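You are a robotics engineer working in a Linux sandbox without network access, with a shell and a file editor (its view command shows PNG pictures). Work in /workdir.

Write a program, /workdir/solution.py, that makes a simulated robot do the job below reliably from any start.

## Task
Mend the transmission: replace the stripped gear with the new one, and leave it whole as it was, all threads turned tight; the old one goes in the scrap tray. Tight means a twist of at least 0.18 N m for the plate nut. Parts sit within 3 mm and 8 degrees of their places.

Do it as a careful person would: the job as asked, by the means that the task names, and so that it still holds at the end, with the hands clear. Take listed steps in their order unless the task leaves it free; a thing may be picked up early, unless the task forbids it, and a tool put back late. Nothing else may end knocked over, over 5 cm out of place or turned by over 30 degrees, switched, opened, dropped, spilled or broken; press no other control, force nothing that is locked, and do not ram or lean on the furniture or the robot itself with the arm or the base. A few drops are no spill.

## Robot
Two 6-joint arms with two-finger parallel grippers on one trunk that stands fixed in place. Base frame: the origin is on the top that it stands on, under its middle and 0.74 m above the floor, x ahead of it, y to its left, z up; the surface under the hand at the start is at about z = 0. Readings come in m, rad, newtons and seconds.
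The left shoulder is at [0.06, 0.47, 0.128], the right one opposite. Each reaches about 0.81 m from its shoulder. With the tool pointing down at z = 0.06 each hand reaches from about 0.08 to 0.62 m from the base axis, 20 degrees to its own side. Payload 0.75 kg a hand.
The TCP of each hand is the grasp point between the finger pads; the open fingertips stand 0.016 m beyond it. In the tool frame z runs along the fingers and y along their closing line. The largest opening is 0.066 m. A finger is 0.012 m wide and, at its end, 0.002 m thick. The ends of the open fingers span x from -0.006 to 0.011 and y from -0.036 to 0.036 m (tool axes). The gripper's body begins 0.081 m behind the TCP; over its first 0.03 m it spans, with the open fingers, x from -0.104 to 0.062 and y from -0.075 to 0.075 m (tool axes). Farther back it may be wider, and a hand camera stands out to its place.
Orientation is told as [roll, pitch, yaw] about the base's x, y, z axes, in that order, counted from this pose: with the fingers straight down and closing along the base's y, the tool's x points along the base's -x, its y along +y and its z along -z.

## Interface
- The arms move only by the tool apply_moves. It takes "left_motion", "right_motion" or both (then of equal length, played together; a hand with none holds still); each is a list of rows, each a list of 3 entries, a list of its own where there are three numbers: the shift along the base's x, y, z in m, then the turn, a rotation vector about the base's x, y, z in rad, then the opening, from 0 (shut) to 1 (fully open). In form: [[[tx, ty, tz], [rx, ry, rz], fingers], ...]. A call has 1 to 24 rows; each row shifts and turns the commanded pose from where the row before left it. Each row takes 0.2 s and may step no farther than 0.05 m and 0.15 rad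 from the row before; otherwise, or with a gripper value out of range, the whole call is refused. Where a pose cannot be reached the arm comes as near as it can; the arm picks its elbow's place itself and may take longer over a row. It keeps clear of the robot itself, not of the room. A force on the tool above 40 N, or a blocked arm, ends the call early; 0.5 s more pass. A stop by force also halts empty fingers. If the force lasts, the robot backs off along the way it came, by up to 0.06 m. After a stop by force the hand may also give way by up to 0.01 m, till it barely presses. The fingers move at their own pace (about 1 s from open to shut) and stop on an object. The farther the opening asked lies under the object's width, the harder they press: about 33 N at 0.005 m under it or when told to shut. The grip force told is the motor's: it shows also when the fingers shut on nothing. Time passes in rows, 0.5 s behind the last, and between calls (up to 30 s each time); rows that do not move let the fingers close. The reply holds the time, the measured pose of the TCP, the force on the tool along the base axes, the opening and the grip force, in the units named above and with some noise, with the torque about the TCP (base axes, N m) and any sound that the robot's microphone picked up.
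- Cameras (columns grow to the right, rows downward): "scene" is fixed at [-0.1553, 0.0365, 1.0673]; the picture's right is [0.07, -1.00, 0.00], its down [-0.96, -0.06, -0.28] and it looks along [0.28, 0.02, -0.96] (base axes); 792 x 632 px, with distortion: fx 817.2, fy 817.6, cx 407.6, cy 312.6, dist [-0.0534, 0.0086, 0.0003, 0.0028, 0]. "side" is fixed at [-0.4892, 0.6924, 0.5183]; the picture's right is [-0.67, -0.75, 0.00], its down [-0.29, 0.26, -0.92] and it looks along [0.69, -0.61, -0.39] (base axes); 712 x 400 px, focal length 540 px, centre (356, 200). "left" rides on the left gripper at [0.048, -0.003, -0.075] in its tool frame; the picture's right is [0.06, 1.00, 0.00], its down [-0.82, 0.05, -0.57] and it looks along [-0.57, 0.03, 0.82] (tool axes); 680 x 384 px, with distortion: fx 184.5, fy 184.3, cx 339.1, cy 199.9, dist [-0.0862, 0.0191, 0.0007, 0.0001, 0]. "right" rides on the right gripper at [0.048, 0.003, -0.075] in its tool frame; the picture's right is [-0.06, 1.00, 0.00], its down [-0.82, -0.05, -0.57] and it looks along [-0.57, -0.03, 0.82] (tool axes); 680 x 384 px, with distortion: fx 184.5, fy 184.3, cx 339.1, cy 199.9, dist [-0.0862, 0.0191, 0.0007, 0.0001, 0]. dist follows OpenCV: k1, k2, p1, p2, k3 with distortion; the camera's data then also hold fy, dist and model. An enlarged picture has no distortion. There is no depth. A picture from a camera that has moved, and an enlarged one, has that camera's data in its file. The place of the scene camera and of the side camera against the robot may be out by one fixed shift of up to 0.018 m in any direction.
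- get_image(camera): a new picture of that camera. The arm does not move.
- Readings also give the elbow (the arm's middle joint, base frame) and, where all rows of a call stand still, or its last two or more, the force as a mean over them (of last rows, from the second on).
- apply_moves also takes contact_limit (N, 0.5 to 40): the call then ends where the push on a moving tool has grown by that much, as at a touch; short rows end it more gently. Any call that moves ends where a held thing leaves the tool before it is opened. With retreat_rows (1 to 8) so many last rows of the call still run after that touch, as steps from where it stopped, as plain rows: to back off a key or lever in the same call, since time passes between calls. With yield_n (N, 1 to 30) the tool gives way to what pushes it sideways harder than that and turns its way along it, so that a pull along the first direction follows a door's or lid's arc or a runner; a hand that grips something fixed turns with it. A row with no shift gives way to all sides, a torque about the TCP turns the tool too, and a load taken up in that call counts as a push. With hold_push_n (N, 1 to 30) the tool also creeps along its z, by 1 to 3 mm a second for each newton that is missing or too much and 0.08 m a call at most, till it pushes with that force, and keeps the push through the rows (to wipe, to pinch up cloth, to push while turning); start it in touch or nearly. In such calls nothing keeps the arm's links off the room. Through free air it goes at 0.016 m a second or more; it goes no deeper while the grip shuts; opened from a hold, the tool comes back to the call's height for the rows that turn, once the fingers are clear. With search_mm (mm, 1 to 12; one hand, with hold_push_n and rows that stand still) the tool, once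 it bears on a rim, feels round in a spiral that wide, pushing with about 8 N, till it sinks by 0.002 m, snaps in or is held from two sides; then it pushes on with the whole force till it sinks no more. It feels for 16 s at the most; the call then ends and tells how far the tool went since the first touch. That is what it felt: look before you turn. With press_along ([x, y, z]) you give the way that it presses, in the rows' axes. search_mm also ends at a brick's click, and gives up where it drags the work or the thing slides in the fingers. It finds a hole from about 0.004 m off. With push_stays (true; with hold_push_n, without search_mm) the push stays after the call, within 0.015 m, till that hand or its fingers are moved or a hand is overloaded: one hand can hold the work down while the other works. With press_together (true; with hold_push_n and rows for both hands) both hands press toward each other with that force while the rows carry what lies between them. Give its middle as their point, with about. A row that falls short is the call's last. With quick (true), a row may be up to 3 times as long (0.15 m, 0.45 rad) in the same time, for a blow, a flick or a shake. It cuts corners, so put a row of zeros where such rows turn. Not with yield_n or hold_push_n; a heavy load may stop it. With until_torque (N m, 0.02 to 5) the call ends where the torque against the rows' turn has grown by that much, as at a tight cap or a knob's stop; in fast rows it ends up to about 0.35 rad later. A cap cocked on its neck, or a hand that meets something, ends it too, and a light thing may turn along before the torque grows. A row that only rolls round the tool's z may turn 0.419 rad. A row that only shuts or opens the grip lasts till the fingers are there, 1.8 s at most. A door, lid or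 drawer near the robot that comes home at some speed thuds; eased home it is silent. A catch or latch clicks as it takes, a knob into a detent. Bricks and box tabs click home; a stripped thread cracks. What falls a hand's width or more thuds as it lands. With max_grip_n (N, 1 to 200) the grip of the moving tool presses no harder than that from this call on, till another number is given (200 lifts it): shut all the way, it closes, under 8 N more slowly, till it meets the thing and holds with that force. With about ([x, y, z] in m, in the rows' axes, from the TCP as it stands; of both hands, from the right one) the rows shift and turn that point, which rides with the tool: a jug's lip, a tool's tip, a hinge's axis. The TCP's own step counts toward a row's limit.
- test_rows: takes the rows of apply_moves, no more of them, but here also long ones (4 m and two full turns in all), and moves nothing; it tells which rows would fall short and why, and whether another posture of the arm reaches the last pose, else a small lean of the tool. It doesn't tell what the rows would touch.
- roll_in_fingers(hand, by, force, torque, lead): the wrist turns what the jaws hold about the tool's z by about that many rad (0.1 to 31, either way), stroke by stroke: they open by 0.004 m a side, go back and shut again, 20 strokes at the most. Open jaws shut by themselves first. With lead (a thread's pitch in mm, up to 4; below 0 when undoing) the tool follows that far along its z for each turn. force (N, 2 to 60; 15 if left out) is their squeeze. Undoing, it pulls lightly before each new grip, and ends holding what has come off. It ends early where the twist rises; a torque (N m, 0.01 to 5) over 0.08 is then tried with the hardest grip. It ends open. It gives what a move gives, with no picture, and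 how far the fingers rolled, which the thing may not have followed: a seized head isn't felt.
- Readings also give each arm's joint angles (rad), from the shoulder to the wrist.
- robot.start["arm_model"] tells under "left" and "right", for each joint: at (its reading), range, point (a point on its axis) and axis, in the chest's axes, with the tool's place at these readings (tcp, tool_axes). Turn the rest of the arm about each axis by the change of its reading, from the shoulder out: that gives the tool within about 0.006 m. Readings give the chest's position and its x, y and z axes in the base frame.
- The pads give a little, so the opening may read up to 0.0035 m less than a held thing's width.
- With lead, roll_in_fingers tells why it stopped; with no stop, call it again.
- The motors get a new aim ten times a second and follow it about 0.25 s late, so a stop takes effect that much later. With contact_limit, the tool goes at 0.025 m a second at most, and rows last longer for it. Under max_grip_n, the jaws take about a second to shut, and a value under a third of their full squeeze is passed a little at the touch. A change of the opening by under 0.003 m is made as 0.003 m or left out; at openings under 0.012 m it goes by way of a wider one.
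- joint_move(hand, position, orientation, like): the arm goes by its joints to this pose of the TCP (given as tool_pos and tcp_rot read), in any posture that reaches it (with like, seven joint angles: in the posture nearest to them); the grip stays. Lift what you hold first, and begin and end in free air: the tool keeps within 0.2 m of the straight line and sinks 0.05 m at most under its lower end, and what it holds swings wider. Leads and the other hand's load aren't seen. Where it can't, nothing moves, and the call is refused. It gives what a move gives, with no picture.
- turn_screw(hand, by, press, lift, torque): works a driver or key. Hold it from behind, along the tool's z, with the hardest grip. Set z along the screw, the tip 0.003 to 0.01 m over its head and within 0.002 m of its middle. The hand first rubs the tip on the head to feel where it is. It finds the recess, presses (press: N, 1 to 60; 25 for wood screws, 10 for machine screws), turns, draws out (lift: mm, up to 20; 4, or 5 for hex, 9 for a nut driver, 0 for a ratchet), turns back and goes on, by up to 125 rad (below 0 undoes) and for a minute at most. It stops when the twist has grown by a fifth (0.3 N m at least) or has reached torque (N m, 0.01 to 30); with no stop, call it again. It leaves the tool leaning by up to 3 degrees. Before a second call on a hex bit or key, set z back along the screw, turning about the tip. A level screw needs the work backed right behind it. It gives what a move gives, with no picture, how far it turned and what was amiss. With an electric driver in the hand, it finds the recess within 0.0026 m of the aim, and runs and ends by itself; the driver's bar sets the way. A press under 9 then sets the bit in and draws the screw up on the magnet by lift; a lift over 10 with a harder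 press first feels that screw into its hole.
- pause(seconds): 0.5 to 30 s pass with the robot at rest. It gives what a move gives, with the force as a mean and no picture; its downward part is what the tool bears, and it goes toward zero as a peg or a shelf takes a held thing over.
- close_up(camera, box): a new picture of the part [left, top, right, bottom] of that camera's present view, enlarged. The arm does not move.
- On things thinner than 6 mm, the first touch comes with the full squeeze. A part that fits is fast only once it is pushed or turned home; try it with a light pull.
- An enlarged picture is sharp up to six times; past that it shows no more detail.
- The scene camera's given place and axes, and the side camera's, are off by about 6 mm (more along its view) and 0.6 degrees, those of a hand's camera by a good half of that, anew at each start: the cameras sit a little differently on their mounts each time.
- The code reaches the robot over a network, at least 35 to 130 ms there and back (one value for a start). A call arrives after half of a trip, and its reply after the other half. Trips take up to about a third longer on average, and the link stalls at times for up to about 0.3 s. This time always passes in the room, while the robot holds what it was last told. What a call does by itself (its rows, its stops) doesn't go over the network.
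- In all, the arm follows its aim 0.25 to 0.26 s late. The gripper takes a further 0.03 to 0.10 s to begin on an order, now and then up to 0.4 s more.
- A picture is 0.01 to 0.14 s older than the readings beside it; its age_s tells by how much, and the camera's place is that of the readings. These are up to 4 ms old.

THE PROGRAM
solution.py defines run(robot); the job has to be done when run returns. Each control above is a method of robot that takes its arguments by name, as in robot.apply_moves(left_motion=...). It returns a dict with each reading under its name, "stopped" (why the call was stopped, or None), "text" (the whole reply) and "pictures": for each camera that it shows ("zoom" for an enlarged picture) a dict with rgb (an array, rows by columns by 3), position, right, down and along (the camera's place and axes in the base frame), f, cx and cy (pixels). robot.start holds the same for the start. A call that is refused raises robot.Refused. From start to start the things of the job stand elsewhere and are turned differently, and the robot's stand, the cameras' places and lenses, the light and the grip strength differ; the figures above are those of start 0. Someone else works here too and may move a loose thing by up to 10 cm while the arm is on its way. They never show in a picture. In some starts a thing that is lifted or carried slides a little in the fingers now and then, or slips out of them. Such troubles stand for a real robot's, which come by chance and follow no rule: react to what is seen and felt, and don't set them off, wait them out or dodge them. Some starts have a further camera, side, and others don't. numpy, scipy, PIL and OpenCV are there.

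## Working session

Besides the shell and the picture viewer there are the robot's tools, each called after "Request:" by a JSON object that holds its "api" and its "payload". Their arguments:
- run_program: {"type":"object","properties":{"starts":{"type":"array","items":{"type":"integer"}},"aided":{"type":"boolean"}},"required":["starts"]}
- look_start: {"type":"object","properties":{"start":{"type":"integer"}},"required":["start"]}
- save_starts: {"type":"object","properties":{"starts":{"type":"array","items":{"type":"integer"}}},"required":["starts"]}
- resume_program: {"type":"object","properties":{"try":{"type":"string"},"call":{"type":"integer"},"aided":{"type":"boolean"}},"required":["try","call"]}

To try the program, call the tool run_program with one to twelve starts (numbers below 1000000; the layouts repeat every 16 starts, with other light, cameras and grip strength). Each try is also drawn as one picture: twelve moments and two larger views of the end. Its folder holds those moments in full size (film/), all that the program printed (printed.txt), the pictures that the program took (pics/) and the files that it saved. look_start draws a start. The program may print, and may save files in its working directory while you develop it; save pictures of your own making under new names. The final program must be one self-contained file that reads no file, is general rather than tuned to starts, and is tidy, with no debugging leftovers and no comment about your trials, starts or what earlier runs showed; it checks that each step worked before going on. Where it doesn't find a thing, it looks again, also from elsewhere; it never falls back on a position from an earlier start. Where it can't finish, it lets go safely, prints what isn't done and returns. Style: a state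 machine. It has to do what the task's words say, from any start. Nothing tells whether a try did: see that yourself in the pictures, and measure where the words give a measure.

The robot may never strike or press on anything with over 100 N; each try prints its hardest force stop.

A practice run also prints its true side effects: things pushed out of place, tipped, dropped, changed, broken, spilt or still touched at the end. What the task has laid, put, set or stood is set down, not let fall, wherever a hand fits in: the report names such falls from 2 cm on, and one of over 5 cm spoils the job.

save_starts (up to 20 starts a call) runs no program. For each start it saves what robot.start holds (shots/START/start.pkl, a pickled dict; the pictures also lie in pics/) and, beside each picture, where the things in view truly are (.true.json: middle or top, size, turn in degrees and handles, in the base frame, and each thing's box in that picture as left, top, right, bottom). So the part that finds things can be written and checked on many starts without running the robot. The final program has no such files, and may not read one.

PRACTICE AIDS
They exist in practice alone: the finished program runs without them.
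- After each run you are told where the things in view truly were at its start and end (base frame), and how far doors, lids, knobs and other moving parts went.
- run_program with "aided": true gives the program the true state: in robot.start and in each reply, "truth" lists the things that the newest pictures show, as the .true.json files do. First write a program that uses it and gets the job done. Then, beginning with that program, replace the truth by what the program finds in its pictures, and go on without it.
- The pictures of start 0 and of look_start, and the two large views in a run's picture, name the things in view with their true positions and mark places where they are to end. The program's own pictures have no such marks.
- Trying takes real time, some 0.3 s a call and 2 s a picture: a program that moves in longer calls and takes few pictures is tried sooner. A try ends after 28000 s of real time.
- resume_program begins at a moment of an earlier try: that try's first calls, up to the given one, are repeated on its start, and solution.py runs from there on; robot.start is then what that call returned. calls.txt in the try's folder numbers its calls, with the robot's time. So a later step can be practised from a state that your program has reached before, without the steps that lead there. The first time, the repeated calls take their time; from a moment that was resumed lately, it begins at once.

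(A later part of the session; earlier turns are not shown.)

```bash
cd /workdir && cat src/b_arm.py
```

```text
# --------------------------------------------------------------------------- arms

TOOL_DOWN = np.diag([-1.0, 1, -1])
JOINTS = [0, 1, 3, 4, 5, 6]
FULL_OPENING = 0.066
TOUCH, SIDE_TOUCH = 9.0, 19.0                            # more force than friction alone shows
PASSING = np.radians([0.1, 0.15, 0.15, 0.3, 0.3, 0.3])   # joint errors that change with posture and load

# A soft joint needs its aim to lead it: to bear the arm's weight (sag) and to overcome its friction
# (slack). Both have a fixed part and a part that grows with each metre of lever.
SAG = np.radians([[0, 0.5, 0.1, 0, 0, 0], [0, 3.1, 2, 0, 0, 0]])
SLACK = np.radians([[0.14, 0.3, 0.42, 0.14, 0.22, 0.16], [0, 1, 0, 0, 0, 0]])
STIFFNESS = np.array([480.0, 480, 480, 80, 80, 80])      # N m per rad of lead


class Trouble(Exception):
    """A step did not go as it should."""


def tool(p, yaw):
    return frame(p, rot(yaw * EZ) @ TOOL_DOWN)


def heading(T):
    return yaw_of(T[:3, :3] @ TOOL_DOWN)


class Arm:
    """One arm, steered joint by joint so that its friction can be led.

    Its poses are true ones: the readings corrected by steady and by passing joint offsets and
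    by a shift of the base, which a Kalman filter learns from the hand camera's pictures.
    """

    def __init__(self, robot, side):
        self.robot, self.side, self.reply = robot, side, robot.start
        model, chest = robot.start["arm_model"][side], np.array(robot.start["chest position"])
        self.zero, self.limits, self.points, axes = (
            np.array(model[key])[JOINTS] for key in ("at", "range", "point", "axis"))
        self.points = self.points + chest
        self.axes = axes / np.linalg.norm(axes, axis=1, keepdims=True)
        self.home = frame(model["tcp"] + chest, Rotation.from_matrix(np.transpose(model["tool_axes"])).as_matrix())
        self.passing, self.steady, self.base = np.zeros(6), np.zeros(6), np.eye(4)
        self.cov = np.diag(np.r_[PASSING, np.radians([1.2, 1, 1, 3, 3, 3, 2]), 10 * MM, 10 * MM, 1.5 * MM] ** 2)
        self.drift, self.friction = np.zeros(6), np.ones(6)
        self.opening, self.q = FULL_OPENING, self.zero
        self.take_reply(robot.start)
        self.command, self.adrift = self.reading(), True

    def __getitem__(self, name):
        return self.reply[f"{self.side}_{name}"]

    def reading(self):
        return frame(self["tool_pos"], Rotation.from_euler("xyz", self["tcp_rot"]).as_matrix() @ TOOL_DOWN)

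    def take_reply(self, reply):
        self.reply, before = reply, self.q
        q = np.array(self["joint angles"])[JOINTS]
        T, J = self.chain(q)
        J = J[3:]
        self.q = q + J.T @ np.linalg.solve(J @ J.T + 0.09 * np.eye(3), between(T, self.reading())[3:])
        kept = np.exp(-np.linalg.norm(self.q - before) / 0.8 - 0.02)
        self.passing = kept * self.passing
        self.cov[:6] *= kept
        self.cov[:, :6] *= kept
        self.cov[:6, :6] += np.diag((1 - kept ** 2) * PASSING ** 2)

    # ----- kinematics

    def chain(self, q):
        """The tool's pose at these joint angles, and the Jacobian in the tool's axes."""
        G, axes, points = np.eye(4), [], []
        for axis, point, R in zip(self.axes, self.points, rot(self.axes * (q - self.zero)[:, None])):
            axes.append(G[:3, :3] @ axis)
            points.append(apply(G, point))
            G = G @ frame(point - R @ point, R)
        T = G @ self.home
        return T, np.c_[axes @ T[:3, :3], np.cross(axes, T[:3, 3] - points) @ T[:3, :3]].T

    @property
    def offsets(self):
        return self.steady + self.passing

    def pose_at(self, q):
        return self.base @ self.chain(q + self.offsets)[0]

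    @property
    def pose(self):
        return self.pose_at(self.q)

    def solve(self, T, q=None):
        """The joint angles for a true pose, nearest to q or else with the elbow up; None if out of reach."""
        goal, fresh = inv(self.base) @ T, q is None
        if fresh:
            ahead, aim = self.home[:2, 3] - self.points[0, :2], goal[:2, 3] - self.points[0, :2]
            swing = wrap(np.arctan2(*aim[::-1]) - np.arctan2(*ahead[::-1])) * self.axes[0, 2]
            q = np.array([self.zero[0] + swing, 0.3, 1.6, 0, 1.25, 0]) - self.offsets
            q[5] += wrap(heading(goal) - heading(self.chain(q + self.offsets)[0])) * np.sign(self.axes[5, 2])
        for _ in range(25):
            now, J = self.chain(q + self.offsets)
            miss = between(now, goal)
            if np.abs(miss).max() < 1e-6:
                if fresh:
                    q[5] = wrap(q[5])
                room = np.minimum(q - self.limits[:, 0], self.limits[:, 1] - q)
                return q if room.min() > 0.04 and room[2] > 0.12 else None
            step = np.linalg.solve(J.T @ J + 1e-7 * np.eye(6), J.T @ miss)
            q = q + step * min(1, 0.3 / np.abs(step).max())
        return None

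    def reaches(self, T):
        """Whether the arm gets to this pose with its elbow bent and its wrist not wound up."""
        q = self.solve(T)
        return q is not None and q[2] > 40 * DEG and abs(q[5]) < 160 * DEG

    # ----- calibration

    def sensitivity(self):
        """How the tool's true pose changes with the filter's state."""
        T, J = self.chain(self.q + self.offsets)
        return np.c_[J, J, adjoint(inv(T))[:, 2:]]

    def learn(self, H, spread_before, change, spread_after):
        """Takes in a measurement that moved a quantity H @ state and narrowed its spread."""
        gain = self.cov @ H.T @ np.linalg.inv(spread_before)
        x = gain @ change
        self.passing, self.steady = self.passing + x[:6], self.steady + x[6:12]
        self.base = nudge(self.base, np.r_[0, 0, x[12:]])
        self.cov = self.cov - gain @ (spread_before - spread_after) @ gain.T

    def doubt(self):
        """Opens the filter to new pictures again."""
        self.cov[6:12, 6:12] += np.diag(PASSING ** 2)

    # ----- motion

    def row(self, T):
        """The row that takes the commanded pose to T, in the four decimals that the robot takes."""
        shift, turn = T[:3, 3] - self.command[:3, 3], rotvec(T[:3, :3] @ self.command[:3, :3].T)
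        return [shift.round(4).tolist(), turn.round(4).tolist(), float(self.opening / FULL_OPENING)]

    def allowed(self, goal):
        """Whether the robot would go straight to this pose, rather than stop short to keep clear of itself."""
        q = self.solve(goal)
        if q is None:
            return False
        row = self.row(self.chain(self.aims(q))[0])
        return "fall short" not in self.robot.test_rows(**{f"{self.side}_motion": [row]})["text"]

    def play(self, joint_rows, openings=None, **options):
        """Sends these joint aims as rows; tells whether they all ran."""
        rows = []
        for q, self.opening in zip(joint_rows, openings or [self.opening] * len(joint_rows)):
            rows.append(self.row(self.chain(q)[0]))
            self.command = frame(self.command[:3, 3] + rows[-1][0], rot(rows[-1][1]) @ self.command[:3, :3])
        if any(np.linalg.norm(shift) > 0.049 or np.linalg.norm(turn) > 0.147 for shift, turn, _ in rows):
            options["quick"] = True
        while rows:
            self.take_reply(self.robot.apply_moves(**{f"{self.side}_motion": rows[:24]}, **options))
            rows = rows[24:]
            if self.reply["stopped"] or "out of reach" in self.reply["text"]:
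                # The arm holds on where it is, and the lead that bears its weight is only roughly known.
                self.command, self.adrift = self.chain(self.rest)[0], True
                return False
        return True

    def resync(self):
        """Makes sure of the commanded pose after a call that ended early. For free air only."""
        self.drift = np.zeros(6)
        T = self.chain(self.rest)[0]
        angles = Rotation.from_matrix(T[:3, :3] @ TOOL_DOWN).as_euler("xyz")
        self.take_reply(self.robot.joint_move(hand=self.side, position=T[:3, 3].tolist(),
                                              orientation=angles.tolist(), like=list(self["joint angles"])))
        self.command, self.adrift = T, False

    def path(self, goal, pace, level):
        """Joint angles along the way to a pose, pace metres apart: straight, but rising and falling with level(xy)."""
        end = self.solve(goal)
        if end is None:
            raise Trouble(f"the {self.side} arm cannot reach {goal[:3, 3].round(3)}")
        start, roll = self.pose, np.r_[np.zeros(5), end[5] - self.q[5]]
        x = between(start, self.pose_at(end - roll))
        n = int(max(np.linalg.norm(x[3:]) / pace, np.linalg.norm(x[:3]) / 0.1, abs(roll[5]) / 0.3)) + 1
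        q, way = self.q, [self.q]
        for t in np.arange(1, n + 1) / n:
            pose = nudge(start, t * x)
            pose[2, 3] += level(pose[:2, 3]) - (1 - t) * level(start[:2, 3]) - t * level(goal[:2, 3])
            q = self.solve(pose, q)
            if q is None:
                q = self.q + t * (end - roll - self.q)
            way.append(q + t * roll)
        return np.array(way)

    def lever(self, q):
        """How fast each joint lifts the tool."""
        T, J = self.chain(q + self.offsets)
        return J[3:].T @ T[2, :3]

    def aims(self, q, direction=0, push=0.0):
        """The aims that bring joints moving in this direction to q, and press down there with so many newtons."""
        lever = self.lever(q)
        slack = self.friction * (SLACK[0] + SLACK[1] * np.abs(lever))
        return q + self.drift + SAG[0] + SAG[1] * lever + slack * direction - push * lever / STIFFNESS

    @property
    def rest(self):
        return self.aims(self.q)

    @property
    def pushed(self):
        """The upward force on the tool."""
        return self["contact_force"][2]

    @property
    def touches(self):
        return abs(self.pushed) > TOUCH or np.hypot(*self["contact_force"][:2]) > SIDE_TOUCH

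    def move(self, goal, pace=0.035, free=True, push=0.0, level=lambda xy: 0):
        """Goes to a pose. In free air the joints' lead is learnt; push adds a downward force."""
        way = self.path(goal, pace, level)
        J = self.chain(way[-1] + self.offsets)[1]
        lever = np.maximum(np.linalg.norm(J[3:], axis=0), 0.05)
        travel = np.ptp(way, axis=0) * lever
        far = travel.max() > 0.03
        moving = travel > np.array([0.9, 0.9, 0.9, 0, 0, 0.3]) * MM
        if not far:
            # Stiff joints with little to do stay as they are; the wrist makes up for them.
            weighted = J / np.array([DEG, DEG, DEG, 0.3 * MM, 0.3 * MM, MM])[:, None]
            change = np.where(moving, 0, way[0] - way[-1])
            change[moving] = -np.linalg.lstsq(weighted[:, moving], weighted @ change, rcond=None)[0]
            way = way + np.linspace(0, 1, len(way))[:, None] * change
            moving &= np.abs(way[-1] - way[0]) * lever > 0.15 * MM
        direction = np.sign(np.diff(way, axis=0)) * moving
        if not self.play(list(map(self.aims, way[1:], direction, np.linspace(0, push, len(way))[1:]))):
            raise Trouble(f"the {self.side} arm was stopped: {self.reply['stopped'] or 'out of reach'}")
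        if free and not self.touches:
            short = ((way[-1] - self.q) * moving).clip(-0.02, 0.02)
            self.drift = (self.drift + 0.5 * short).clip(-1.5 * DEG, 1.5 * DEG)
            if not far:
                self.friction = (self.friction + 0.15 * short * direction[-1] / SLACK.sum(0)).clip(0.6, 1.6)

    def miss(self, goal):
        """How far the tool is from a pose: sideways, in height and in angle."""
        T = self.pose
        d = T[:3, 3] - goal[:3, 3]
        return np.hypot(*d[:2]), abs(d[2]), np.linalg.norm(between(goal, T)[:3])

    def settle(self, goal, sideways=0.7 * MM, height=1.5 * MM, angle=0.8 * DEG, tries=6):
        """Corrects the pose until it is this near the goal or the tool touches something."""
        for _ in range(tries):
            if np.all(np.less(self.miss(goal), (sideways, height, angle))) or self.touches:
                break
            self.move(goal)

    def lower_until_touch(self):
        while self.pushed < TOUCH and self.pose[2, 3] > 0.018:
            self.move(shifted(self.pose, -0.006 * EZ), free=False)

    def twist(self, angle, push=0.0, step=0.4, **options):
        """Turns the tool about its own axis, anticlockwise from above; tells whether it got all the way."""
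        rest = self.aims(self.q, push=push)
        turns = np.linspace(0, angle, int(abs(angle) / step) + 2)[1:] * np.sign(self.axes[5, 2])
        return self.play([rest + turn * np.eye(6)[5] for turn in turns], **options)

    def lifts(self):
        """Pulls lightly; tells whether the held part comes up."""
        before = self.pose
        self.move(shifted(before, 0.005 * EZ), 0.003, free=False)
        return self.pose[2, 3] - before[2, 3] > 0.003

    def press(self, force):
        """Presses down harder and harder, until something snaps in or the push reads this much."""
        q = self.q
        for push in range(12, 80, 6):
            if not self.play([self.aims(q, push=push)] * 2) or "snap" in self.reply["text"] or self.pushed > force:
                break
        self.play([self.aims(q)] * 3)

    def torque_up(self, torque):
        """Turns clockwise in small steps until the twist reads this much; tells whether it about did."""
        peak = 0.0
        for step in range(20):
            self.twist(-0.085, step=0.045)
            peak = max(peak, self["moment"][2])
            if peak > torque or (step > 5 and peak < 0.3 * torque):
                break
        return peak > 0.8 * torque

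    def jiggle(self, push=12.0):
        """Presses down while the wrist circles and rocks, so that a part finds its way past a chamfer."""
        rest = self.aims(self.q, push=push)
        self.play([rest + min(t / 3, 1) * DEG * np.array([0, 0, 0, 1.2 * np.cos(t), 1.2 * np.sin(t), 3 * np.sin(2 * t)])
                   for t in np.arange(1, 15) * 0.9] + [rest])

    def set_fingers(self, opening):
        """Lets the joints rest, then opens or shuts the fingers."""
        self.play([self.rest] * 4, [self.opening] * 2 + [np.clip(opening, 0, FULL_OPENING)] * 2)
```

```bash
cd /workdir && cat src/e_bench.py src/dev.py src/run.py mk.sh
```

```text
# --------------------------------------------------------------------------- the bench
# Obstacles are upright prisms: x, y, yaw, the two half sides of a rectangle, a radius round it, top.

CELL, CELLS = 0.005, 90
TRUNK = [0, 0, 0, 0, 0, 0.055, 1]
TRAY_FLOOR = 0.004
ANY_WAY = np.arange(-120, 121, 10) * DEG


def gaps(points, prisms):
    """The least distance from each set of points to these prisms."""
    x, y, yaw, a, b, radius, top = np.transpose(prisms)
    d = (points[..., :1] - x + 1j * (points[..., 1:2] - y)) * np.exp(-1j * yaw)
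    u, v = np.abs(d.real) - a, np.abs(d.imag) - b
    side = np.hypot(u.clip(0), v.clip(0)) + np.maximum(u, v).clip(None, 0) - radius
    return np.maximum(side, points[..., 2:] - top).min((-1, -2))


def grip_pose(part, pose, facing, above=0.0, lean=0.0):
    """The tool's pose at a part; a lean takes the gripper's body back from the side that its camera is on."""
    return tool(pose[:3, 3] + (part.tips + TIP + above) * EZ, facing) @ frame(R=rot(lean * EY))


def wide_enough(part):
    return min(part.width + 0.016, FULL_OPENING)


class Bench:
    """What is known of the workplace, and where there is room in it."""

    def __init__(self, hands):
        self.parts, self.tray = make_parts(), make_tray()
        self.rig = make_rig(self.fitted)
        self.bare = np.zeros((2 * CELLS + 1,) * 2, bool)
        self.blocked = [TRUNK] + [[*hand.points[0, :2], 0, 0, 0, radius, top]
                                  for hand in hands for radius, top in ((0.11, 0.04), (0.075, 1))]

    @property
    def fitted(self):
        return [part for part in self.parts.values() if part.place == "rig"]

    def seat(self, part, foot=None):
        """The part's pose in the transmission, or at this height over its seat."""
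        return self.rig.pose @ upright([0, part.y, foot or part.foot], 0 if part.name == "plate" else 90 * DEG)

    def heading(self, part):
        return yaw_of(self.rig.pose) + part.heading

    def note_bare(self, view):
        """Marks where this picture shows nothing but the bench top."""
        rgb, shown = view.on_level(np.zeros(3), CELLS, CELL)
        if shown.any():
            odd = channels(rgb)[..., :DARK] - np.median(channels(rgb[shown])[:, :DARK], 0)
            self.bare |= shown & (np.abs(odd).max(-1) < 0.18)

    def obstacles(self, part):
        """All that is in the way of a hand that takes or lays this part."""
        rig, tray = self.rig.pose, self.tray.pose
        prisms = self.blocked + [self.rig.prism(rig), [*rig[:2, 3], yaw_of(rig), 0.03, 0.128, 0, 0.01]]
        prisms += [[*apply(rig, [x, y, 0])[:2], 0, 0, 0, radius + 0.003, top] for x, y, radius, _, top in POSTS]
        prisms += [other.prism(self.seat(other)) for other in self.fitted]
        prisms += [other.prism(other.pose) for other in self.parts.values()
                   if other.place == "table" and other is not part]
        if part.name != "old gear":
            return prisms + [self.tray.prism(tray)]
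        a, b = np.add(self.tray.half, 0.002)
        return prisms + [[*apply(tray, [x, y, 0])[:2], yaw_of(tray), a - abs(x), b - abs(y), 0.003, self.tray.height]
                         for x, y in ((a, 0), (-a, 0), (0, b), (0, -b))]

    def risk(self, points, prisms):
        """Grows as these points come near obstacles, leave the bare top or go beyond the transmission."""
        u, v = np.moveaxis((points[..., :2] / CELL).round().astype(int).clip(-CELLS, CELLS) + CELLS, -1, 0)
        beyond = (points[..., 0].max(-1) - self.rig.pose[0, 3] - 0.08).clip(0)
        gap = gaps(points, prisms)
        return (60 * (0.025 - gap).clip(0)) ** 2 + 8 * (gap < 0.001) + 0.3 * (~self.bare[v, u]).mean(-1) + 4 * beyond

    def roomiest(self, hand, part, places, turns, prisms, cost=0.0):
        """Of these places and turns of the hand, the pose and heading with most room for the open gripper."""
        choices = []
        for turn in turns:
            shape = apply(grip_pose(part, np.eye(4), hand.facing + turn), gripper_points(wide_enough(part)))
            risks = cost + self.risk(places[:, None] + shape, prisms) + 0.2 * abs(turn)
            choices += [(risk, hand.facing + turn, *place) for risk, place in zip(risks, places)]
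        for _, facing, *place in sorted(choices)[:300]:
            if hand.reaches(grip_pose(part, upright(place), facing)):
                return upright(place), facing
        raise Trouble(f"the {hand.side} arm reaches no place for the {part.name}")

    def grip_heading(self, hand, part):
        """The heading at which the hand has most room to take a lying part."""
        if part.name == "plate":
            return yaw_of(part.pose) + part.heading
        turns = [turn for turn in ANY_WAY if all(abs(wrap(hand.facing + turn - h)) > 25 * DEG for h in part.shunned)]
        return self.roomiest(hand, part, part.pose[None, :3, 3], turns or ANY_WAY, self.obstacles(part))[1]

    def spot_in_tray(self, hand, part):
        places = apply(self.tray.pose, [[x, y, TRAY_FLOOR] for x in (-0.008, 0, 0.008) for y in (-0.008, 0, 0.008)])
        prisms = self.obstacles(part)
        return self.roomiest(hand, part, places, ANY_WAY, prisms, self.risk(places[:, None] + part.hull(), prisms))

    def spot_on_table(self, hand, part):
        """A place on this hand's side where the part can be laid and taken up again."""
        waiting = [other for other in self.parts.values() if other.spot and other is not part]
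        prisms = self.obstacles(part) + [other.prism(other.spot[0]) for other in waiting]
        x, y = np.meshgrid(np.arange(max(part.radius, 0.02) - 0.045, 0.2, 0.01), np.arange(0.12, 0.36, 0.01))
        places = np.c_[x.ravel(), hand.outward * y.ravel(), 0 * x.ravel()]
        cost = self.risk(places[:, None] + part.hull(), prisms)
        cost += np.linalg.norm(places - [0.06, hand.outward * 0.22, 0], axis=1)
        cost += (60 * (0.195 - np.hypot(*(places - hand.points[0])[:, :2].T)).clip(0)) ** 2
        for other in waiting:
            fingers = apply(grip_pose(other, *other.spot), finger_points(wide_enough(other)))
            cost += (60 * (0.02 - gaps(fingers - places[:, None], [part.prism(np.eye(4))])).clip(0)) ** 2
        turns = [0] if part.name == "plate" else np.radians([0, 45, -45, -hand.outward * 90])
        return self.roomiest(hand, part, places, turns, prisms, cost)


# ---- development hooks
import pickle, time, os, sys, traceback
LOG = open('log.txt', 'w', buffering=1)
DATA, MOVES, FITS, PICS = [], [], [], {}
BASE = [0]
np.set_printoptions(suppress=True, linewidth=200)
def say(*a): print(*a, file=LOG)
def num(robot): return BASE[0] + robot._n
def where():
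    f = sys._getframe(2); names = []
    while f and len(names) < 3:
        if f.f_code.co_name == 'run': break
        if f.f_code.co_name not in ('play', '<module>', 'logged', 'wrapped', 'move', 'state'): names.append(f.f_code.co_name)
        f = f.f_back
    return '<'.join(names)
def eul(T): return (Rotation.from_matrix(T[:3, :3]).as_euler('xyz') / DEG).round(1)
def mm(T): return (T[:3, 3] * 1e3).round(1)
_take = Arm.take_reply
def logged(s, o):
    _take(s, o); T = s.pose
    ex = [l for l in o['text'].split('\n') if not l.startswith(('left_', 'right_', 'chest', 'time', 'left joints allow', 'right joints allow', 'truth', 'stops so far'))]
    lag = (s.command[:3, 3] - s['tool_pos']) * 1e3 if hasattr(s, 'command') else np.zeros(3)
    say(num(s.robot), s.side[0], where(), 't%.0f' % o['time_s'], mm(T), eul(T[:3, :3] @ TOOL_DOWN), *(('load', mm(s.load), eul(s.load)) if getattr(s, 'part', None) else ()),
        'lag', lag.round(1), 'F', s['contact_force'], 'Mz', s['moment'][2], 'w', s['width'], s['finger_force'], ex or '')
Arm.take_reply = logged
_play = Arm.play
def play(s, rows, *a, **k):
    before = s.q; out = _play(s, rows, *a, **k)
    MOVES.append(dict(side=s.side, before=before, rows=np.array(rows[-3:]), q=s.q, drift=s.drift, friction=s.friction, adrift=s.adrift, F=s['contact_force'], M=s['moment'], where=where(), held=s.part and s.part.name, ok=out, n=num(s.robot)))
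    return out
Arm.play = play
_fit = Fit.__init__
def fit_init(s, *a, **k): _fit(s, *a, **k); FITS.append(s)
Fit.__init__ = fit_init
_view = View.__init__
def view_init(s, p): _view(s, p); s.pic = p
View.__init__ = view_init
UNIT = np.r_[[DEG] * 3, [MM] * 3]
def spy(cls, name):
    inner = getattr(cls, name)
    def wrapped(me, *a, **k):
        s = me if cls is Hand else me.hand
        FITS.clear(); T = s.pose; before = dict(mount=s.mount, grasp=s.grasp, cov=s.cov.copy(), true=T); t = time.time()
        part = a[0] if a and isinstance(a[0], Thing) else s.part
        out = inner(me, *a, **k)
        if not FITS: return out
        f = max(FITS, key=lambda f: f.merit)
        if name == 'sight_held': extra = 'grasp %s %s change %s' % (mm(s.grasp), eul(TOOL_DOWN @ s.grasp[:3, :3]), (between(before['grasp'], s.grasp) / UNIT).round(1))
        elif name == 'calibrate_camera': extra = str((between(before['mount'], s.mount) / UNIT).round(1))
        elif name == 'foot_on_rig': extra = 'proud %s %s' % (out and round((out - part.foot) * 1e3, 1), eul(f.view.pose @ f.pose))
        else: extra = 'moved %s %s' % (((s.pose - T)[:3, 3] * 1e3).round(1), (between(T, s.pose)[:3] / DEG).round(2))
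        ok = out is not None and out is not False
        if name == 'sight_lying' and ok: extra += ' at %s %s off %s' % (mm(out), eul(out)[2], mm(out - a[1]))
        if name == 'sight_fixed' and sys._getframe(1).f_code.co_name == 'sight_lying': return out
        say(num(s.robot), '   ', name, part.name if part else '', ok, 'share %.2f n %d strain %.1f fits %d %.1fs' % (f.share, f.count, f.strain, len(FITS), time.time() - t), extra)
        pic = dict(f.view.pic); pic['rgb'] = cv2.imencode('.jpg', pic['rgb'], [cv2.IMWRITE_JPEG_QUALITY, 97, cv2.IMWRITE_JPEG_SAMPLING_FACTOR, cv2.IMWRITE_JPEG_SAMPLING_FACTOR_444])[1]
        DATA.append(dict(before, tag=name + ' ' + (part.name if part else ''), side=s.side, n=num(s.robot), pic=pic, covered=np.packbits(f.view.covered), pose=f.pose, edges=f.edges, good=getattr(f, 'good', None), ok=ok, w=s['width'], q=s.q,
                         args=[x for x in a if isinstance(x, (np.ndarray, float))], fitted=[p.name for p in JOB.bench.fitted], rig=JOB.bench.rig.pose, after=s.pose))
        return out
    setattr(cls, name, wrapped)
for name in ('calibrate_camera', 'sight_fixed', 'sight_lying', 'sight_held'): spy(Hand, name)
spy(Job, 'foot_on_rig')
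def snapshot(job, state):
    b = job.bench
    thing = lambda t: {k: v for k, v in t.__dict__.items() if k in ('pose', 'place', 'home', 'spot', 'side', 'heading', 'jammed', 'shunned')}
    return dict(state=state, n=num(job.robot), pics=PICS, hands={k: dict({a: v for a, v in h.__dict__.items() if a not in ('robot', 'part', 'lens')}, part=h.part and h.part.name, reply={a: v for a, v in h.reply.items() if a != 'pictures'}) for k, h in job.hands.items()},
                parts={k: thing(p) for k, p in b.parts.items()}, tray=thing(b.tray), rig=thing(b.rig), bench={k: v for k, v in b.__dict__.items() if k not in ('parts', 'tray', 'rig')},
                job=dict({k: v for k, v in job.__dict__.items() if k not in ('robot', 'hands', 'bench') and not callable(v)}, calls={k: v.__name__ for k, v in job.__dict__.items() if callable(v) and k != 'robot'}, hand=job.hand.side, part=job.part and job.part.name))
def restore(robot, S):
    global JOB
    job = JOB = Job.__new__(Job); job.robot = robot; job.hands = {}; PICS.update(S['pics']); BASE[0] = S['n'] - 1
    for k, d in S['hands'].items():
        h = job.hands[k] = Hand.__new__(Hand); h.__dict__.update(d); h.robot = robot; h.lens = View(PICS[k])
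    b = job.bench = Bench(job.hands.values()); b.__dict__.update(S['bench']); b.tray.__dict__.update(S['tray']); b.rig.__dict__.update(S['rig'])
    for k, d in S['parts'].items(): b.parts[k].__dict__.update(d)
    for h in job.hands.values(): h.part = b.parts.get(h.part)
    job.stage, job.failed = job.choose, None; job.__dict__.update(S['job']); job.__dict__.update({k: getattr(job, v) for k, v in S['job'].get('calls', {}).items()}); job.__dict__.pop('calls', None)
    job.hand = job.hands[job.hand]; job.part = b.parts.get(job.part)
    for h in job.hands.values():
        if h is job.hand and 'time_s' in robot.start and h.side + '_width' in robot.start: h.take_reply(robot.start)
    return job
STATES = []
def watch(name):
    inner = getattr(Job, name)
    def state(job):
        say('=====', num(job.robot), name, job.part.name if job.part else '')
        S = snapshot(job, name); S['pics'] = None; STATES.append(pickle.dumps(S))
        if STOP(job, name): raise SystemExit
        try: return inner(job)
        except (Trouble, job.robot.Refused) as e: say('!!!!!', num(job.robot), name, e); raise
    state.__name__ = name; setattr(Job, name, state)
STOP = lambda job, name: False
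def watch_all():
    for name in 'wake find_rig calibrate take_stock choose find grip_on_rig unscrew lift_off pick_up check_grasp park shed scrap fit press_home tighten check_seat inspect recover give_up'.split():
        if hasattr(Job, name): watch(name)
def load_state(run, n, state=None):
    pics, states = pickle.load(open('/workdir/runs/%s/states.pkl' % run, 'rb'))
    S = [S for S in map(pickle.loads, states) if S['n'] == n and state in (None, S['state'])][0]; S['pics'] = pics
    return S
def szoom(robot, cam, p, h, tag=''):
    if cam not in PICS: return
    v = View(PICS[cam]); box = v.box_round(np.array(p) + h * np.vstack([np.eye(3), -np.eye(3)]))
    if box: DATA.append(dict(tag=tag, side=cam, pic=robot.close_up(camera=cam, box=box)['pictures']['zoom'], n=num(robot)))
def guarded(body):
    def run(robot):
        watch_all(); t = time.time()
        try: body(robot)
        except SystemExit: pass
        except Exception: say(traceback.format_exc()); print(traceback.format_exc()[-1500:])
        finally:
            pickle.dump(DATA, open('data.pkl', 'wb')); pickle.dump(MOVES, open('moves.pkl', 'wb')); pickle.dump((PICS, STATES), open('states.pkl', 'wb'))
            print('calls', num(robot), 'real %.0f s' % (time.time() - t))
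    return run
def fresh(robot):
    global JOB
    PICS.update(robot.start['pictures']); JOB = Job(robot); JOB.run(JOB.wake)
def resumed(run, n, state=None):
    def body(robot):
        S = load_state(run, n, state); job = restore(robot, S); job.run(getattr(job, S['state']))
    return body
run = guarded(fresh)
STOP=lambda job,name:job.troubles>5
#!/bin/bash
# mk.sh [extra...]: dev build; mk.sh final: the plain program
cd /workdir; P="src/a_vision.py src/b_arm.py src/c_models.py src/d_hand.py src/e_bench.py src/f_job.py"
if [ "$1" = final ]; then cat $P > solution.py; else cat $P src/dev.py "$@" > solution.py; fi
python3 -m py_compile solution.py && wc -l solution.py
```

```bash
cd /workdir && cat src/d_hand.py
```

```text
# --------------------------------------------------------------------------- hands

TIP = 0.016                        # the fingertips stand this far beyond the grasp point
FINGER_CORNER = np.array([0.0084, 0, TIP])
FINGER_BACK, FINGER_FRONT = np.array([0.192, 0.466, -1]), np.array([-0.354, 0.099, -1])


def finger_corners(opening, sign):
    near = FINGER_CORNER + sign * opening / 2 * EY
    return near, near - 0.01 * EX, near + sign * 0.0017 * EY, np.array([1, sign, 1])


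def finger_edges(opening):
    edges = []
    for sign in (-1, 1):
        near, far, outer, mirror = finger_corners(opening - 0.0002, sign)
        back, front = FINGER_BACK * mirror, FINGER_FRONT * mirror
        edges += [line(near - 0.001 * EX, far + 0.001 * EX, sign * EY, DARK, 16),
                  line(outer + 0.001 * back, outer + 0.018 * back, -EX, DARK, 20),
                  line(far + 0.001 * front, far + 0.018 * front, sign * EY, DARK, 20)]
    return np.vstack(edges)


def finger_hull(opening, sign):
    near, far, outer, mirror = finger_corners(opening, sign)
    return np.array([near, far, outer, outer + 0.08 * FINGER_BACK * mirror,
                     far + 0.08 * FINGER_FRONT * [1, 0, 1], far + 0.08 * np.array([-0.354, 0.466 * sign, -1])])


def finger_points(opening):
    return np.vstack([hull[[0, 1, 2, 2]] + t * (hull[[4, 4, 3, 5]] - hull[[1, 1, 2, 2]])
                      for hull in (finger_hull(opening, -1), finger_hull(opening, 1)) for t in np.linspace(0, 1, 9)])


def gripper_points(opening):
    """Points on the fingers, the camera and the underside of the gripper's body."""
    body = [[x, y, -0.079] for x in np.linspace(-0.104, 0.062, 13) for y in np.linspace(-0.075, 0.075, 11)]
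    return np.vstack([finger_points(opening), body, oblong(0.035, 0.065, -0.02, 0.02, -0.06)])


class Hand(Arm):
    """An arm with its gripper, its camera and the part that it holds."""

    def __init__(self, robot, side):
        super().__init__(robot, side)
        self.lens = View(robot.start["pictures"][side])
        self.mount = inv(self.reading()) @ self.lens.told
        self.part = self.grasp = self.blind = None
        self.calibrated = False
        self.outward = 1 if side == "left" else -1
        self.facing = -self.outward * 90 * DEG

    @property
    def camera(self):
        return self.pose @ self.mount

    @property
    def load(self):
        """The pose of the held part."""
        return self.pose @ self.grasp

    def aim(self, pose, facing, keyed=False):
        """The tool's pose that has the held part at this pose, turned so that the hand faces about this way."""
        yaw = yaw_of(self.load) + facing - heading(self.pose)
        if keyed:
            yaw += wrap(yaw_of(pose) - yaw, self.part.period)
        return upright(pose[:3, 3], yaw) @ inv(self.grasp)

    @property
    def holds(self):
        return self["width"] > 0.003 and self["finger_force"] > 3

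    def grips(self, part):
        return self.holds and abs(self["width"] - part.width) < 0.0035

    @property
    def sits_well(self):
        """Whether the held part is square to the fingers and deep enough between them."""
        return -self.grasp[2, 2] > np.cos(7 * DEG) and self.grasp[2, 3] < TIP + self.part.height - 0.003

    def picture(self, points, grow=10):
        """An enlarged picture of these points, in which the fingers count as hidden."""
        self.lens.pose = self.camera
        box = self.lens.box_round(points, grow)
        if box is None or box[1] > 0.6 * self.lens.size[1]:
            raise Trouble(f"the {self.side} camera does not face what it should look at")
        box[3] = min(box[3], int(0.66 * self.lens.size[1]))
        view = View(self.robot.close_up(camera=self.side, box=box)["pictures"]["zoom"])
        view.pose = self.camera
        for sign in (-1, 1):
            view.cover(apply(inv(self.mount), finger_hull(self["width"], sign)), 5)
        return view

    def mask_load(self, view):
        if self.part:
            view.cover(apply(inv(self.mount) @ self.grasp, self.part.hull(0.0015)))
        return view

    def bench_picture(self, points):
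        """A picture of the bench top, in which the load and the transmission count as hidden too."""
        view = self.mask_load(self.picture(points))
        view.cover(apply(inv(self.camera), self.blind))
        return view

    def calibrate_camera(self):
        """Finds the camera's place on the gripper from the outline of the fingers."""
        edges = finger_edges(self["width"])
        view = self.picture(apply(self.pose, edges[:, :3]), 14)
        view.covered[:] = 0
        lever = adjoint(self.mount)
        fit = search_fit(view, fixed(edges), inv(self.mount), lever @ spread(0.25, 3.5) @ lever.T, 0.8)
        if fit.share > 0.6:
            self.mount = inv(fit.pose)
        return fit.share > 0.6

    def expect(self, pose, doubt=0.0):
        """A thing's pose in the camera, its covariance, and how it depends on the arm's filter."""
        H = -adjoint(inv(pose) @ self.pose) @ self.sensitivity()
        lever = adjoint(inv(pose) @ self.camera)
        return inv(self.camera) @ pose, H @ self.cov @ H.T + lever @ spread(0.08, 0.15) @ lever.T + doubt, H

    def sight_fixed(self, view, model, pose, doubt=0.0, tries=8, **options):
        """Corrects the arm's pose by a model that stands at this pose; gives the model's pose, or None."""
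        prior, cov, H = self.expect(pose, doubt)
        fit = search_fit(view, model, prior, cov, 0.72, tries, **options)
        if fit.share < 0.55 or fit.count < 30:
            return None
        step, narrowed = fit.cautious()
        self.learn(H, cov, step, narrowed)
        view.pose = self.camera
        return self.camera @ nudge(prior, step)

    def sight_lying(self, thing, pose, half):
        """The pose of a thing that stands upright within half of this pose (with 0: at it), or None."""
        reach = thing.hull(max(half, 0.008)).clip([-1, -1, 0], [1, 1, thing.height])
        view = self.bench_picture(apply(pose, reach))
        guesses = sweep(view, thing.face, pose[:3, 3], half, 0.0007, thing.turns(yaw_of(pose)), 3) if half else [pose]
        for guess in guesses:
            guess = polish(view, thing.edges, guess, 0.003, 8 * DEG * bool(thing.period))
            found = self.sight_fixed(view, thing.edges, guess, spread([0.3, 0.3, 3], [2, 2, thing.doubt]), 0)
            if found is not None:
                return upright([*found[:2, 3], pose[2, 3]], yaw_of(found))
        return None

    def sight_held(self, view=None):
        """Measures how the held part sits in the fingers; it may have slid."""
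        part, load = self.part, self.load
        view = view or self.picture(apply(load, part.hull(0.008)))
        prior = inv(self.mount) @ self.grasp
        axes = adjoint(frame(R=self.grasp[:3, :3].T))
        fits = []
        for drop, doubt in ((0, 1), (0.003, 3), (0.006, 3), (-0.003, 3), (0.009, 3)):
            cov = axes @ spread([0.7, 0.7 * doubt, 10], [1.2 * doubt, 0.5, 1.2 * doubt]) @ axes.T
            turn = min(part.period / 2, 30 * DEG if part.radius > 0.01 else 4 * DEG)
            guess = polish(view, part.edges, shifted(load, -drop * EZ), 0.005, turn)
            fits += [Fit(view, part.edges, prior, cov, inv(self.camera) @ guess)]
            if doubt > 1:
                fits += [Fit(view, part.edges, prior, cov, inv(self.camera) @ guess, reaches=(12, 9, 6, 4, 3, 2, 2))]
            fit = max(fits, key=lambda fit: fit.merit)
            if fit.share > 0.8:
                break
        if fit.share > 0.55 and fit.count > 20:
            self.grasp = self.mount @ fit.pose
            return True
        return False
```

```bash
cd /workdir && cat src/c_models.py
```

```text
# --------------------------------------------------------------------------- the transmission
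# Its frame has the origin on the table under its middle and y along its length. A part's frame
# has the origin in the middle of its foot and x toward a corner of its bore.

MID_SHAFT, OUT_SHAFT, MOTOR, STUD = 0.0137, -0.0244, 0.048, 0.0859
MID_TOP, OUT_HEX, OUT_TOP, STUD_TOP, PLATE_TOP = 0.1198, 0.1355, 0.1455, 0.1279, 0.1165
MODULE = 0.00127


def cog(z, teeth, tip, root, channel, phase=0.0, widths=(0.00066, 0.00138), side=1):
    tooth = np.array([[root, -widths[1], z], [tip, -widths[0], z], [tip, widths[0], z], [root, widths[1], z]])
    turns = rot((phase + np.arange(teeth)[:, None] * 2 * np.pi / teeth) * EZ)
    return polygon(np.einsum("kij,nj->kni", turns, tooth).reshape(-1, 3), channel, 1, side)


def spur(z, teeth, channel, phase=0.0):
    tip = MODULE * (teeth + 2) / 2
    return cog(z, teeth, tip, tip - 0.00275, channel, phase)


def bore(z, channel):
    return polygon(ring(z * EZ, 0.00756, 6), channel, 5)


def holes(z, pitch, channel):
    return np.vstack([circle(c, 0.004, channel, 10) for c in ring(z * EZ, pitch, 6, 30 * DEG)])


def oblong(x0, x1, y0, y1, z):
    return np.array([[x0, y0, z], [x1, y0, z], [x1, y1, z], [x0, y1, z]])


def drum(r, foot, top, channel):
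    """A cylinder: its outline, and the near half of the rim of its top."""
    def edges(eye):
        toward, half = np.arctan2(eye[1], eye[0]), np.arccos(min(1, r / np.hypot(*eye[:2])))
        return np.vstack([circle(top * EZ, r, channel, 28, arc=(toward + half, toward + 2 * np.pi - half)),
                          circle(foot * EZ, r, channel, 24, arc=(toward - 0.9 * half, toward + 0.9 * half)),
                          circle(top * EZ, r, LIGHT, 16, arc=(toward - 0.8 * half, toward + 0.8 * half))])
    return edges


def fixed(*edges):
    edges = np.vstack(edges)
    return lambda eye: edges


KNOB, KNOB_FOOT = (cog(z, 12, 0.013, 0.0114, channel, 0, (0.00094, 0.0023))
                   for z, channel in ((0.0201, ANY), (0.0063, DARK)))
NUT_HOLE = circle(0.0201 * EZ, 0.00326, DARK, 20)
BEARINGS = np.vstack([circle([0, y, 0.0095], r, channel, 28, side) for y in (MID_SHAFT, OUT_SHAFT)
                      for r, channel, side in ((0.0141, BLUE, -1), (0.0119, RED, 1))])
PLATE = np.vstack([BEARINGS] + [edges for s in (-1, 1) for edges in (
    line([s * 0.0218, -0.098, 0.009], [s * 0.0218, 0.098, 0.009], -s * EX, ANY, 50),
    line([-0.02, s * 0.0999, 0.009], [0.02, s * 0.0999, 0.009], -s * EY, ANY, 20),
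    circle([0, s * STUD, 0.009], 0.0033, BLUE, 16, -1))])


def nut_edges(eye):
    near = KNOB_FOOT[:, :2] @ eye[:2] > 0.009 * np.hypot(*eye[:2])
    return np.vstack([KNOB, NUT_HOLE, KNOB_FOOT[near]])


def pulley_edges(eye):
    return np.vstack([drum(0.0213, 0.0002, 0.0181, RED)(eye), bore(0.0181, DARK)])


def spacer_edges(eye):
    return np.vstack([drum(0.0105, 0.0005, 0.0099, YELLOW)(eye), circle(0.0104 * EZ, 0.00815, ANY, 24)])


@dataclass(eq=False)
class Thing:
    name: str
    edges: callable       # its edge model as seen from a point
    face: np.ndarray      # a flat edge model to search for it
    radius: float         # its outline is a rectangle of these half sides, grown by this radius
    height: float
    period: float         # the least turn after which it looks the same; 0 if it is round
    half: tuple = (0, 0)
    doubt: float = 0.4    # mm by which its model may be out in height
    pose: np.ndarray = None

    def hull(self, grow=0.0):
        """Points on and round the thing."""
        rim = ring(0 * EZ, self.radius + grow, 16, 0.1)
        rim[:, :2] += np.sign(rim[:, :2]) * self.half
        if any(self.half):
            rim = np.vstack([rim * [j, k, 1] for j in (1, 0.3) for k in (1, 0.75, 0.5, 0.25)])
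        return np.vstack([rim - grow * EZ, rim + (self.height + grow) * EZ])

    def prism(self, pose):
        return [*pose[:2, 3], yaw_of(pose), *self.half, self.radius, pose[2, 3] + self.height]

    def turns(self, yaw):
        """All the turns at which to look for it, as near to this one as may be."""
        return yaw + np.arange(-self.period / 2, self.period / 2 + 1e-6, 6 * DEG)


@dataclass(eq=False)
class Part(Thing):
    width: float = 0.0    # what the fingers read on it
    tips: float = 0.002   # how high over its foot the fingertips take it
    y: float = 0.0        # where its foot sits in the transmission
    foot: float = 0.0
    clear: float = 0.0    # the top of what it slides over
    entry: float = 0.0    # where the fit gets close
    keyed: bool = False   # it goes on only at certain turns
    side: str = ""        # the arm that handles it, and that hand's heading at the transmission
    heading: float = 0.0
    swing: tuple = ()     # for a nut, the headings between which the hand can turn it
    place: str = "rig"    # rig, hand, table, tray or lost
    home: bool = True     # on the rig, it is seated and fastened
    jammed: bool = False  # on the rig, it has to come off again
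    spot: tuple = None    # its pose and the hand's heading where it is put aside
    shunned: tuple = ()   # headings at which the hand failed to take it where it lies

    @property
    def put_aside(self):
        return self.place == "table" and self.spot and np.hypot(*(self.pose - self.spot[0])[:2, 3]) < 0.02


def gear(name, teeth, pitch, colour, **more):
    radius = MODULE * (teeth + 2) / 2
    edges = fixed(spur(0.0127, teeth, ANY), holes(0.0127, pitch, ANY), bore(0.0127, ANY))
    face = np.vstack([holes(0.0127, pitch, DARK), bore(0.0127, DARK), circle(0.0127 * EZ, radius - MODULE, colour)])
    return Part(name, edges, face, radius, 0.0127, 60 * DEG, keyed=True, **more)


def nut(y, swing, side, heading):
    return Part(f"{side} nut", nut_edges, np.vstack([KNOB, NUT_HOLE, NUT_HOLE]), 0.013, 0.0201, 30 * DEG,
                width=0.0233, tips=0.008, y=y, foot=PLATE_TOP, clear=STUD_TOP, entry=STUD_TOP,
                side=side, heading=heading, swing=tuple(np.radians(swing)))


def make_parts():
    left, right = dict(side="left", heading=-90 * DEG), dict(side="right", heading=90 * DEG)
    middle, out = dict(y=MID_SHAFT, clear=MID_TOP, entry=MID_TOP), dict(y=OUT_SHAFT, clear=OUT_TOP, entry=OUT_HEX)
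    return {part.name: part for part in (
        nut(STUD, (-200, 60), **left), nut(-STUD, (-75, 135), **right),
        Part("keeper", drum(0.011, 0.0005, 0.0142, GREEN), circle(0.015 * EZ, 0.011, GREEN),
             0.011, 0.0152, 0, width=0.0211, tips=0.003, foot=0.1358, **dict(out, entry=OUT_TOP), **right),
        Part("pulley", pulley_edges, np.vstack([circle(0.0181 * EZ, 0.0212, RED), bore(0.0181, DARK)]),
             0.0213, 0.0181, 60 * DEG, width=0.0406, foot=0.117, keyed=True, **out, **right),
        Part("plate", fixed(PLATE), BEARINGS, 0.002, 0.009, 180 * DEG, (0.02, 0.098),
             width=0.0435, foot=0.1075, keyed=True, **dict(out, y=0), **right),
        Part("spacer", spacer_edges, np.vstack([circle(0.01 * EZ, 0.0105, YELLOW), circle(0.01 * EZ, 0.008, DARK)]),
             0.0105, 0.0102, 0, width=0.0198, foot=0.0965, **out, **right),
        gear("output gear", 36, 0.0142, ANY, width=0.0435, foot=0.0838, **out, **right),
        Part("pinion", fixed(spur(0.0235, 24, LIGHT, 7.5 * DEG), bore(0.0235, ANY)),
             np.vstack([circle(0.0235 * EZ, 0.0152, YELLOW), bore(0.0235, DARK)]),
             0.0165, 0.0235, 60 * DEG, width=0.0285, tips=0.009, foot=0.0828, keyed=True, **middle, **left),
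        gear("old gear", 42, 0.0165, RED, width=0.0518, foot=0.0701, **middle, side="right", heading=-60 * DEG),
        gear("new gear", 42, 0.0165, LIGHT, width=0.0518, foot=0.0701, **middle, **left,
             place="lost", home=False))}


def make_tray():
    rim = polygon(oblong(-0.0557, 0.0557, -0.0657, 0.0657, 0.025), RED, 22)
    foot = polygon(oblong(-0.0497, 0.0497, -0.0597, 0.0597, 0.001), RED, 22)

    def outline(eye):
        wall_shows = (np.cross(rim[:, 3:6], rim[:, :3] - foot[:, :3]) * (eye - rim[:, :3])).sum(1) > 0
        return np.where(wall_shows[:, None], foot, rim)
    return Thing("scrap tray", outline, rim, 0.005, 0.025, 180 * DEG, (0.05, 0.06), doubt=4)


FRAME = np.vstack(
    [polygon(oblong(-0.034, -0.0259, -0.0601, 0, 0.0665), BLUE, 10, -1),
     polygon(ring([0, MID_SHAFT, MID_TOP], 0.0054, 6, 90 * DEG), ANY, 4),
     circle([0, OUT_SHAFT, OUT_TOP], 0.003, ANY, 16), circle([0, MOTOR, 0.0825], 0.0026, LIGHT, 12)]
    + [circle([0, y, 0.0675], 0.01527, BLUE, 28, -1) for y in (MID_SHAFT, OUT_SHAFT)]
    + [edges for s in (-1, 1) for edges in (
        circle([0, s * STUD, STUD_TOP], 0.00202, ANY, 16),
        polygon(ring([0, s * STUD, 0.1068], 0.00706, 6), BLUE, 3, -1),
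        line([s * 0.0369, -0.098, 0.0638], [s * 0.0369, 0.098, 0.0638], -s * EX, BLUE, 50),
        line([-0.033, s * 0.1048, 0.0638], [0.033, s * 0.1048, 0.0638], -s * EY, BLUE, 20))])
POSTS = [(0, MID_SHAFT, 0.0073, 0.067, 0.117), (0, OUT_SHAFT, 0.0073, 0.067, 0.133),
         (0, OUT_SHAFT, 0.004, 0.13, 0.1435), (0, OUT_SHAFT, 0.01, 0.067, 0.0838), (0, MOTOR, 0.009, 0.07, 0.082)]
POSTS += [(0, s * STUD, *size) for s in (-1, 1) for size in ((0.007, 0.066, 0.1065), (0.003, 0.1, 0.1265))]


def unhidden_on_rig(edges, eye, parts):
    """The edges, in the transmission's frame, that neither its own posts nor these parts on it hide."""
    posts = [(0, p.y, p.radius + 0.0005, p.foot, p.foot + p.height) for p in parts if p.name != "plate"]
    boxes = [(np.array([-0.0225, -0.1005, p.foot]), np.array([0.0225, 0.1005, PLATE_TOP]))
             for p in parts if p.name == "plate"]
    return unhidden(edges, eye, POSTS + posts, boxes)


def rig_model(parts):
    """The edge model of the transmission with these parts on it."""
    def edges(eye):
        shown = [unhidden_on_rig(FRAME, eye, parts)]
        for part in parts:
            if part.name in ("plate", "keeper"):
                seat = upright([0, part.y, part.foot])
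                others = [other for other in parts if other is not part]
                shown.append(unhidden_on_rig(moved(seat, part.edges(eye - seat[:3, 3])), eye, others))
        return np.vstack(shown)
    return edges


def make_rig(parts):
    """The whole transmission, which is found by the blue plate with its red bearing."""
    face = np.vstack([polygon(oblong(-0.022, 0.022, -0.1, 0.1, PLATE_TOP), BLUE, 14),
                      moved(upright([0, 0, 0.1075]), BEARINGS[:len(BEARINGS) // 2])])
    return Thing("transmission", rig_model(parts), face, 0.002, 0.067, 360 * DEG, (0.035, 0.103))
```

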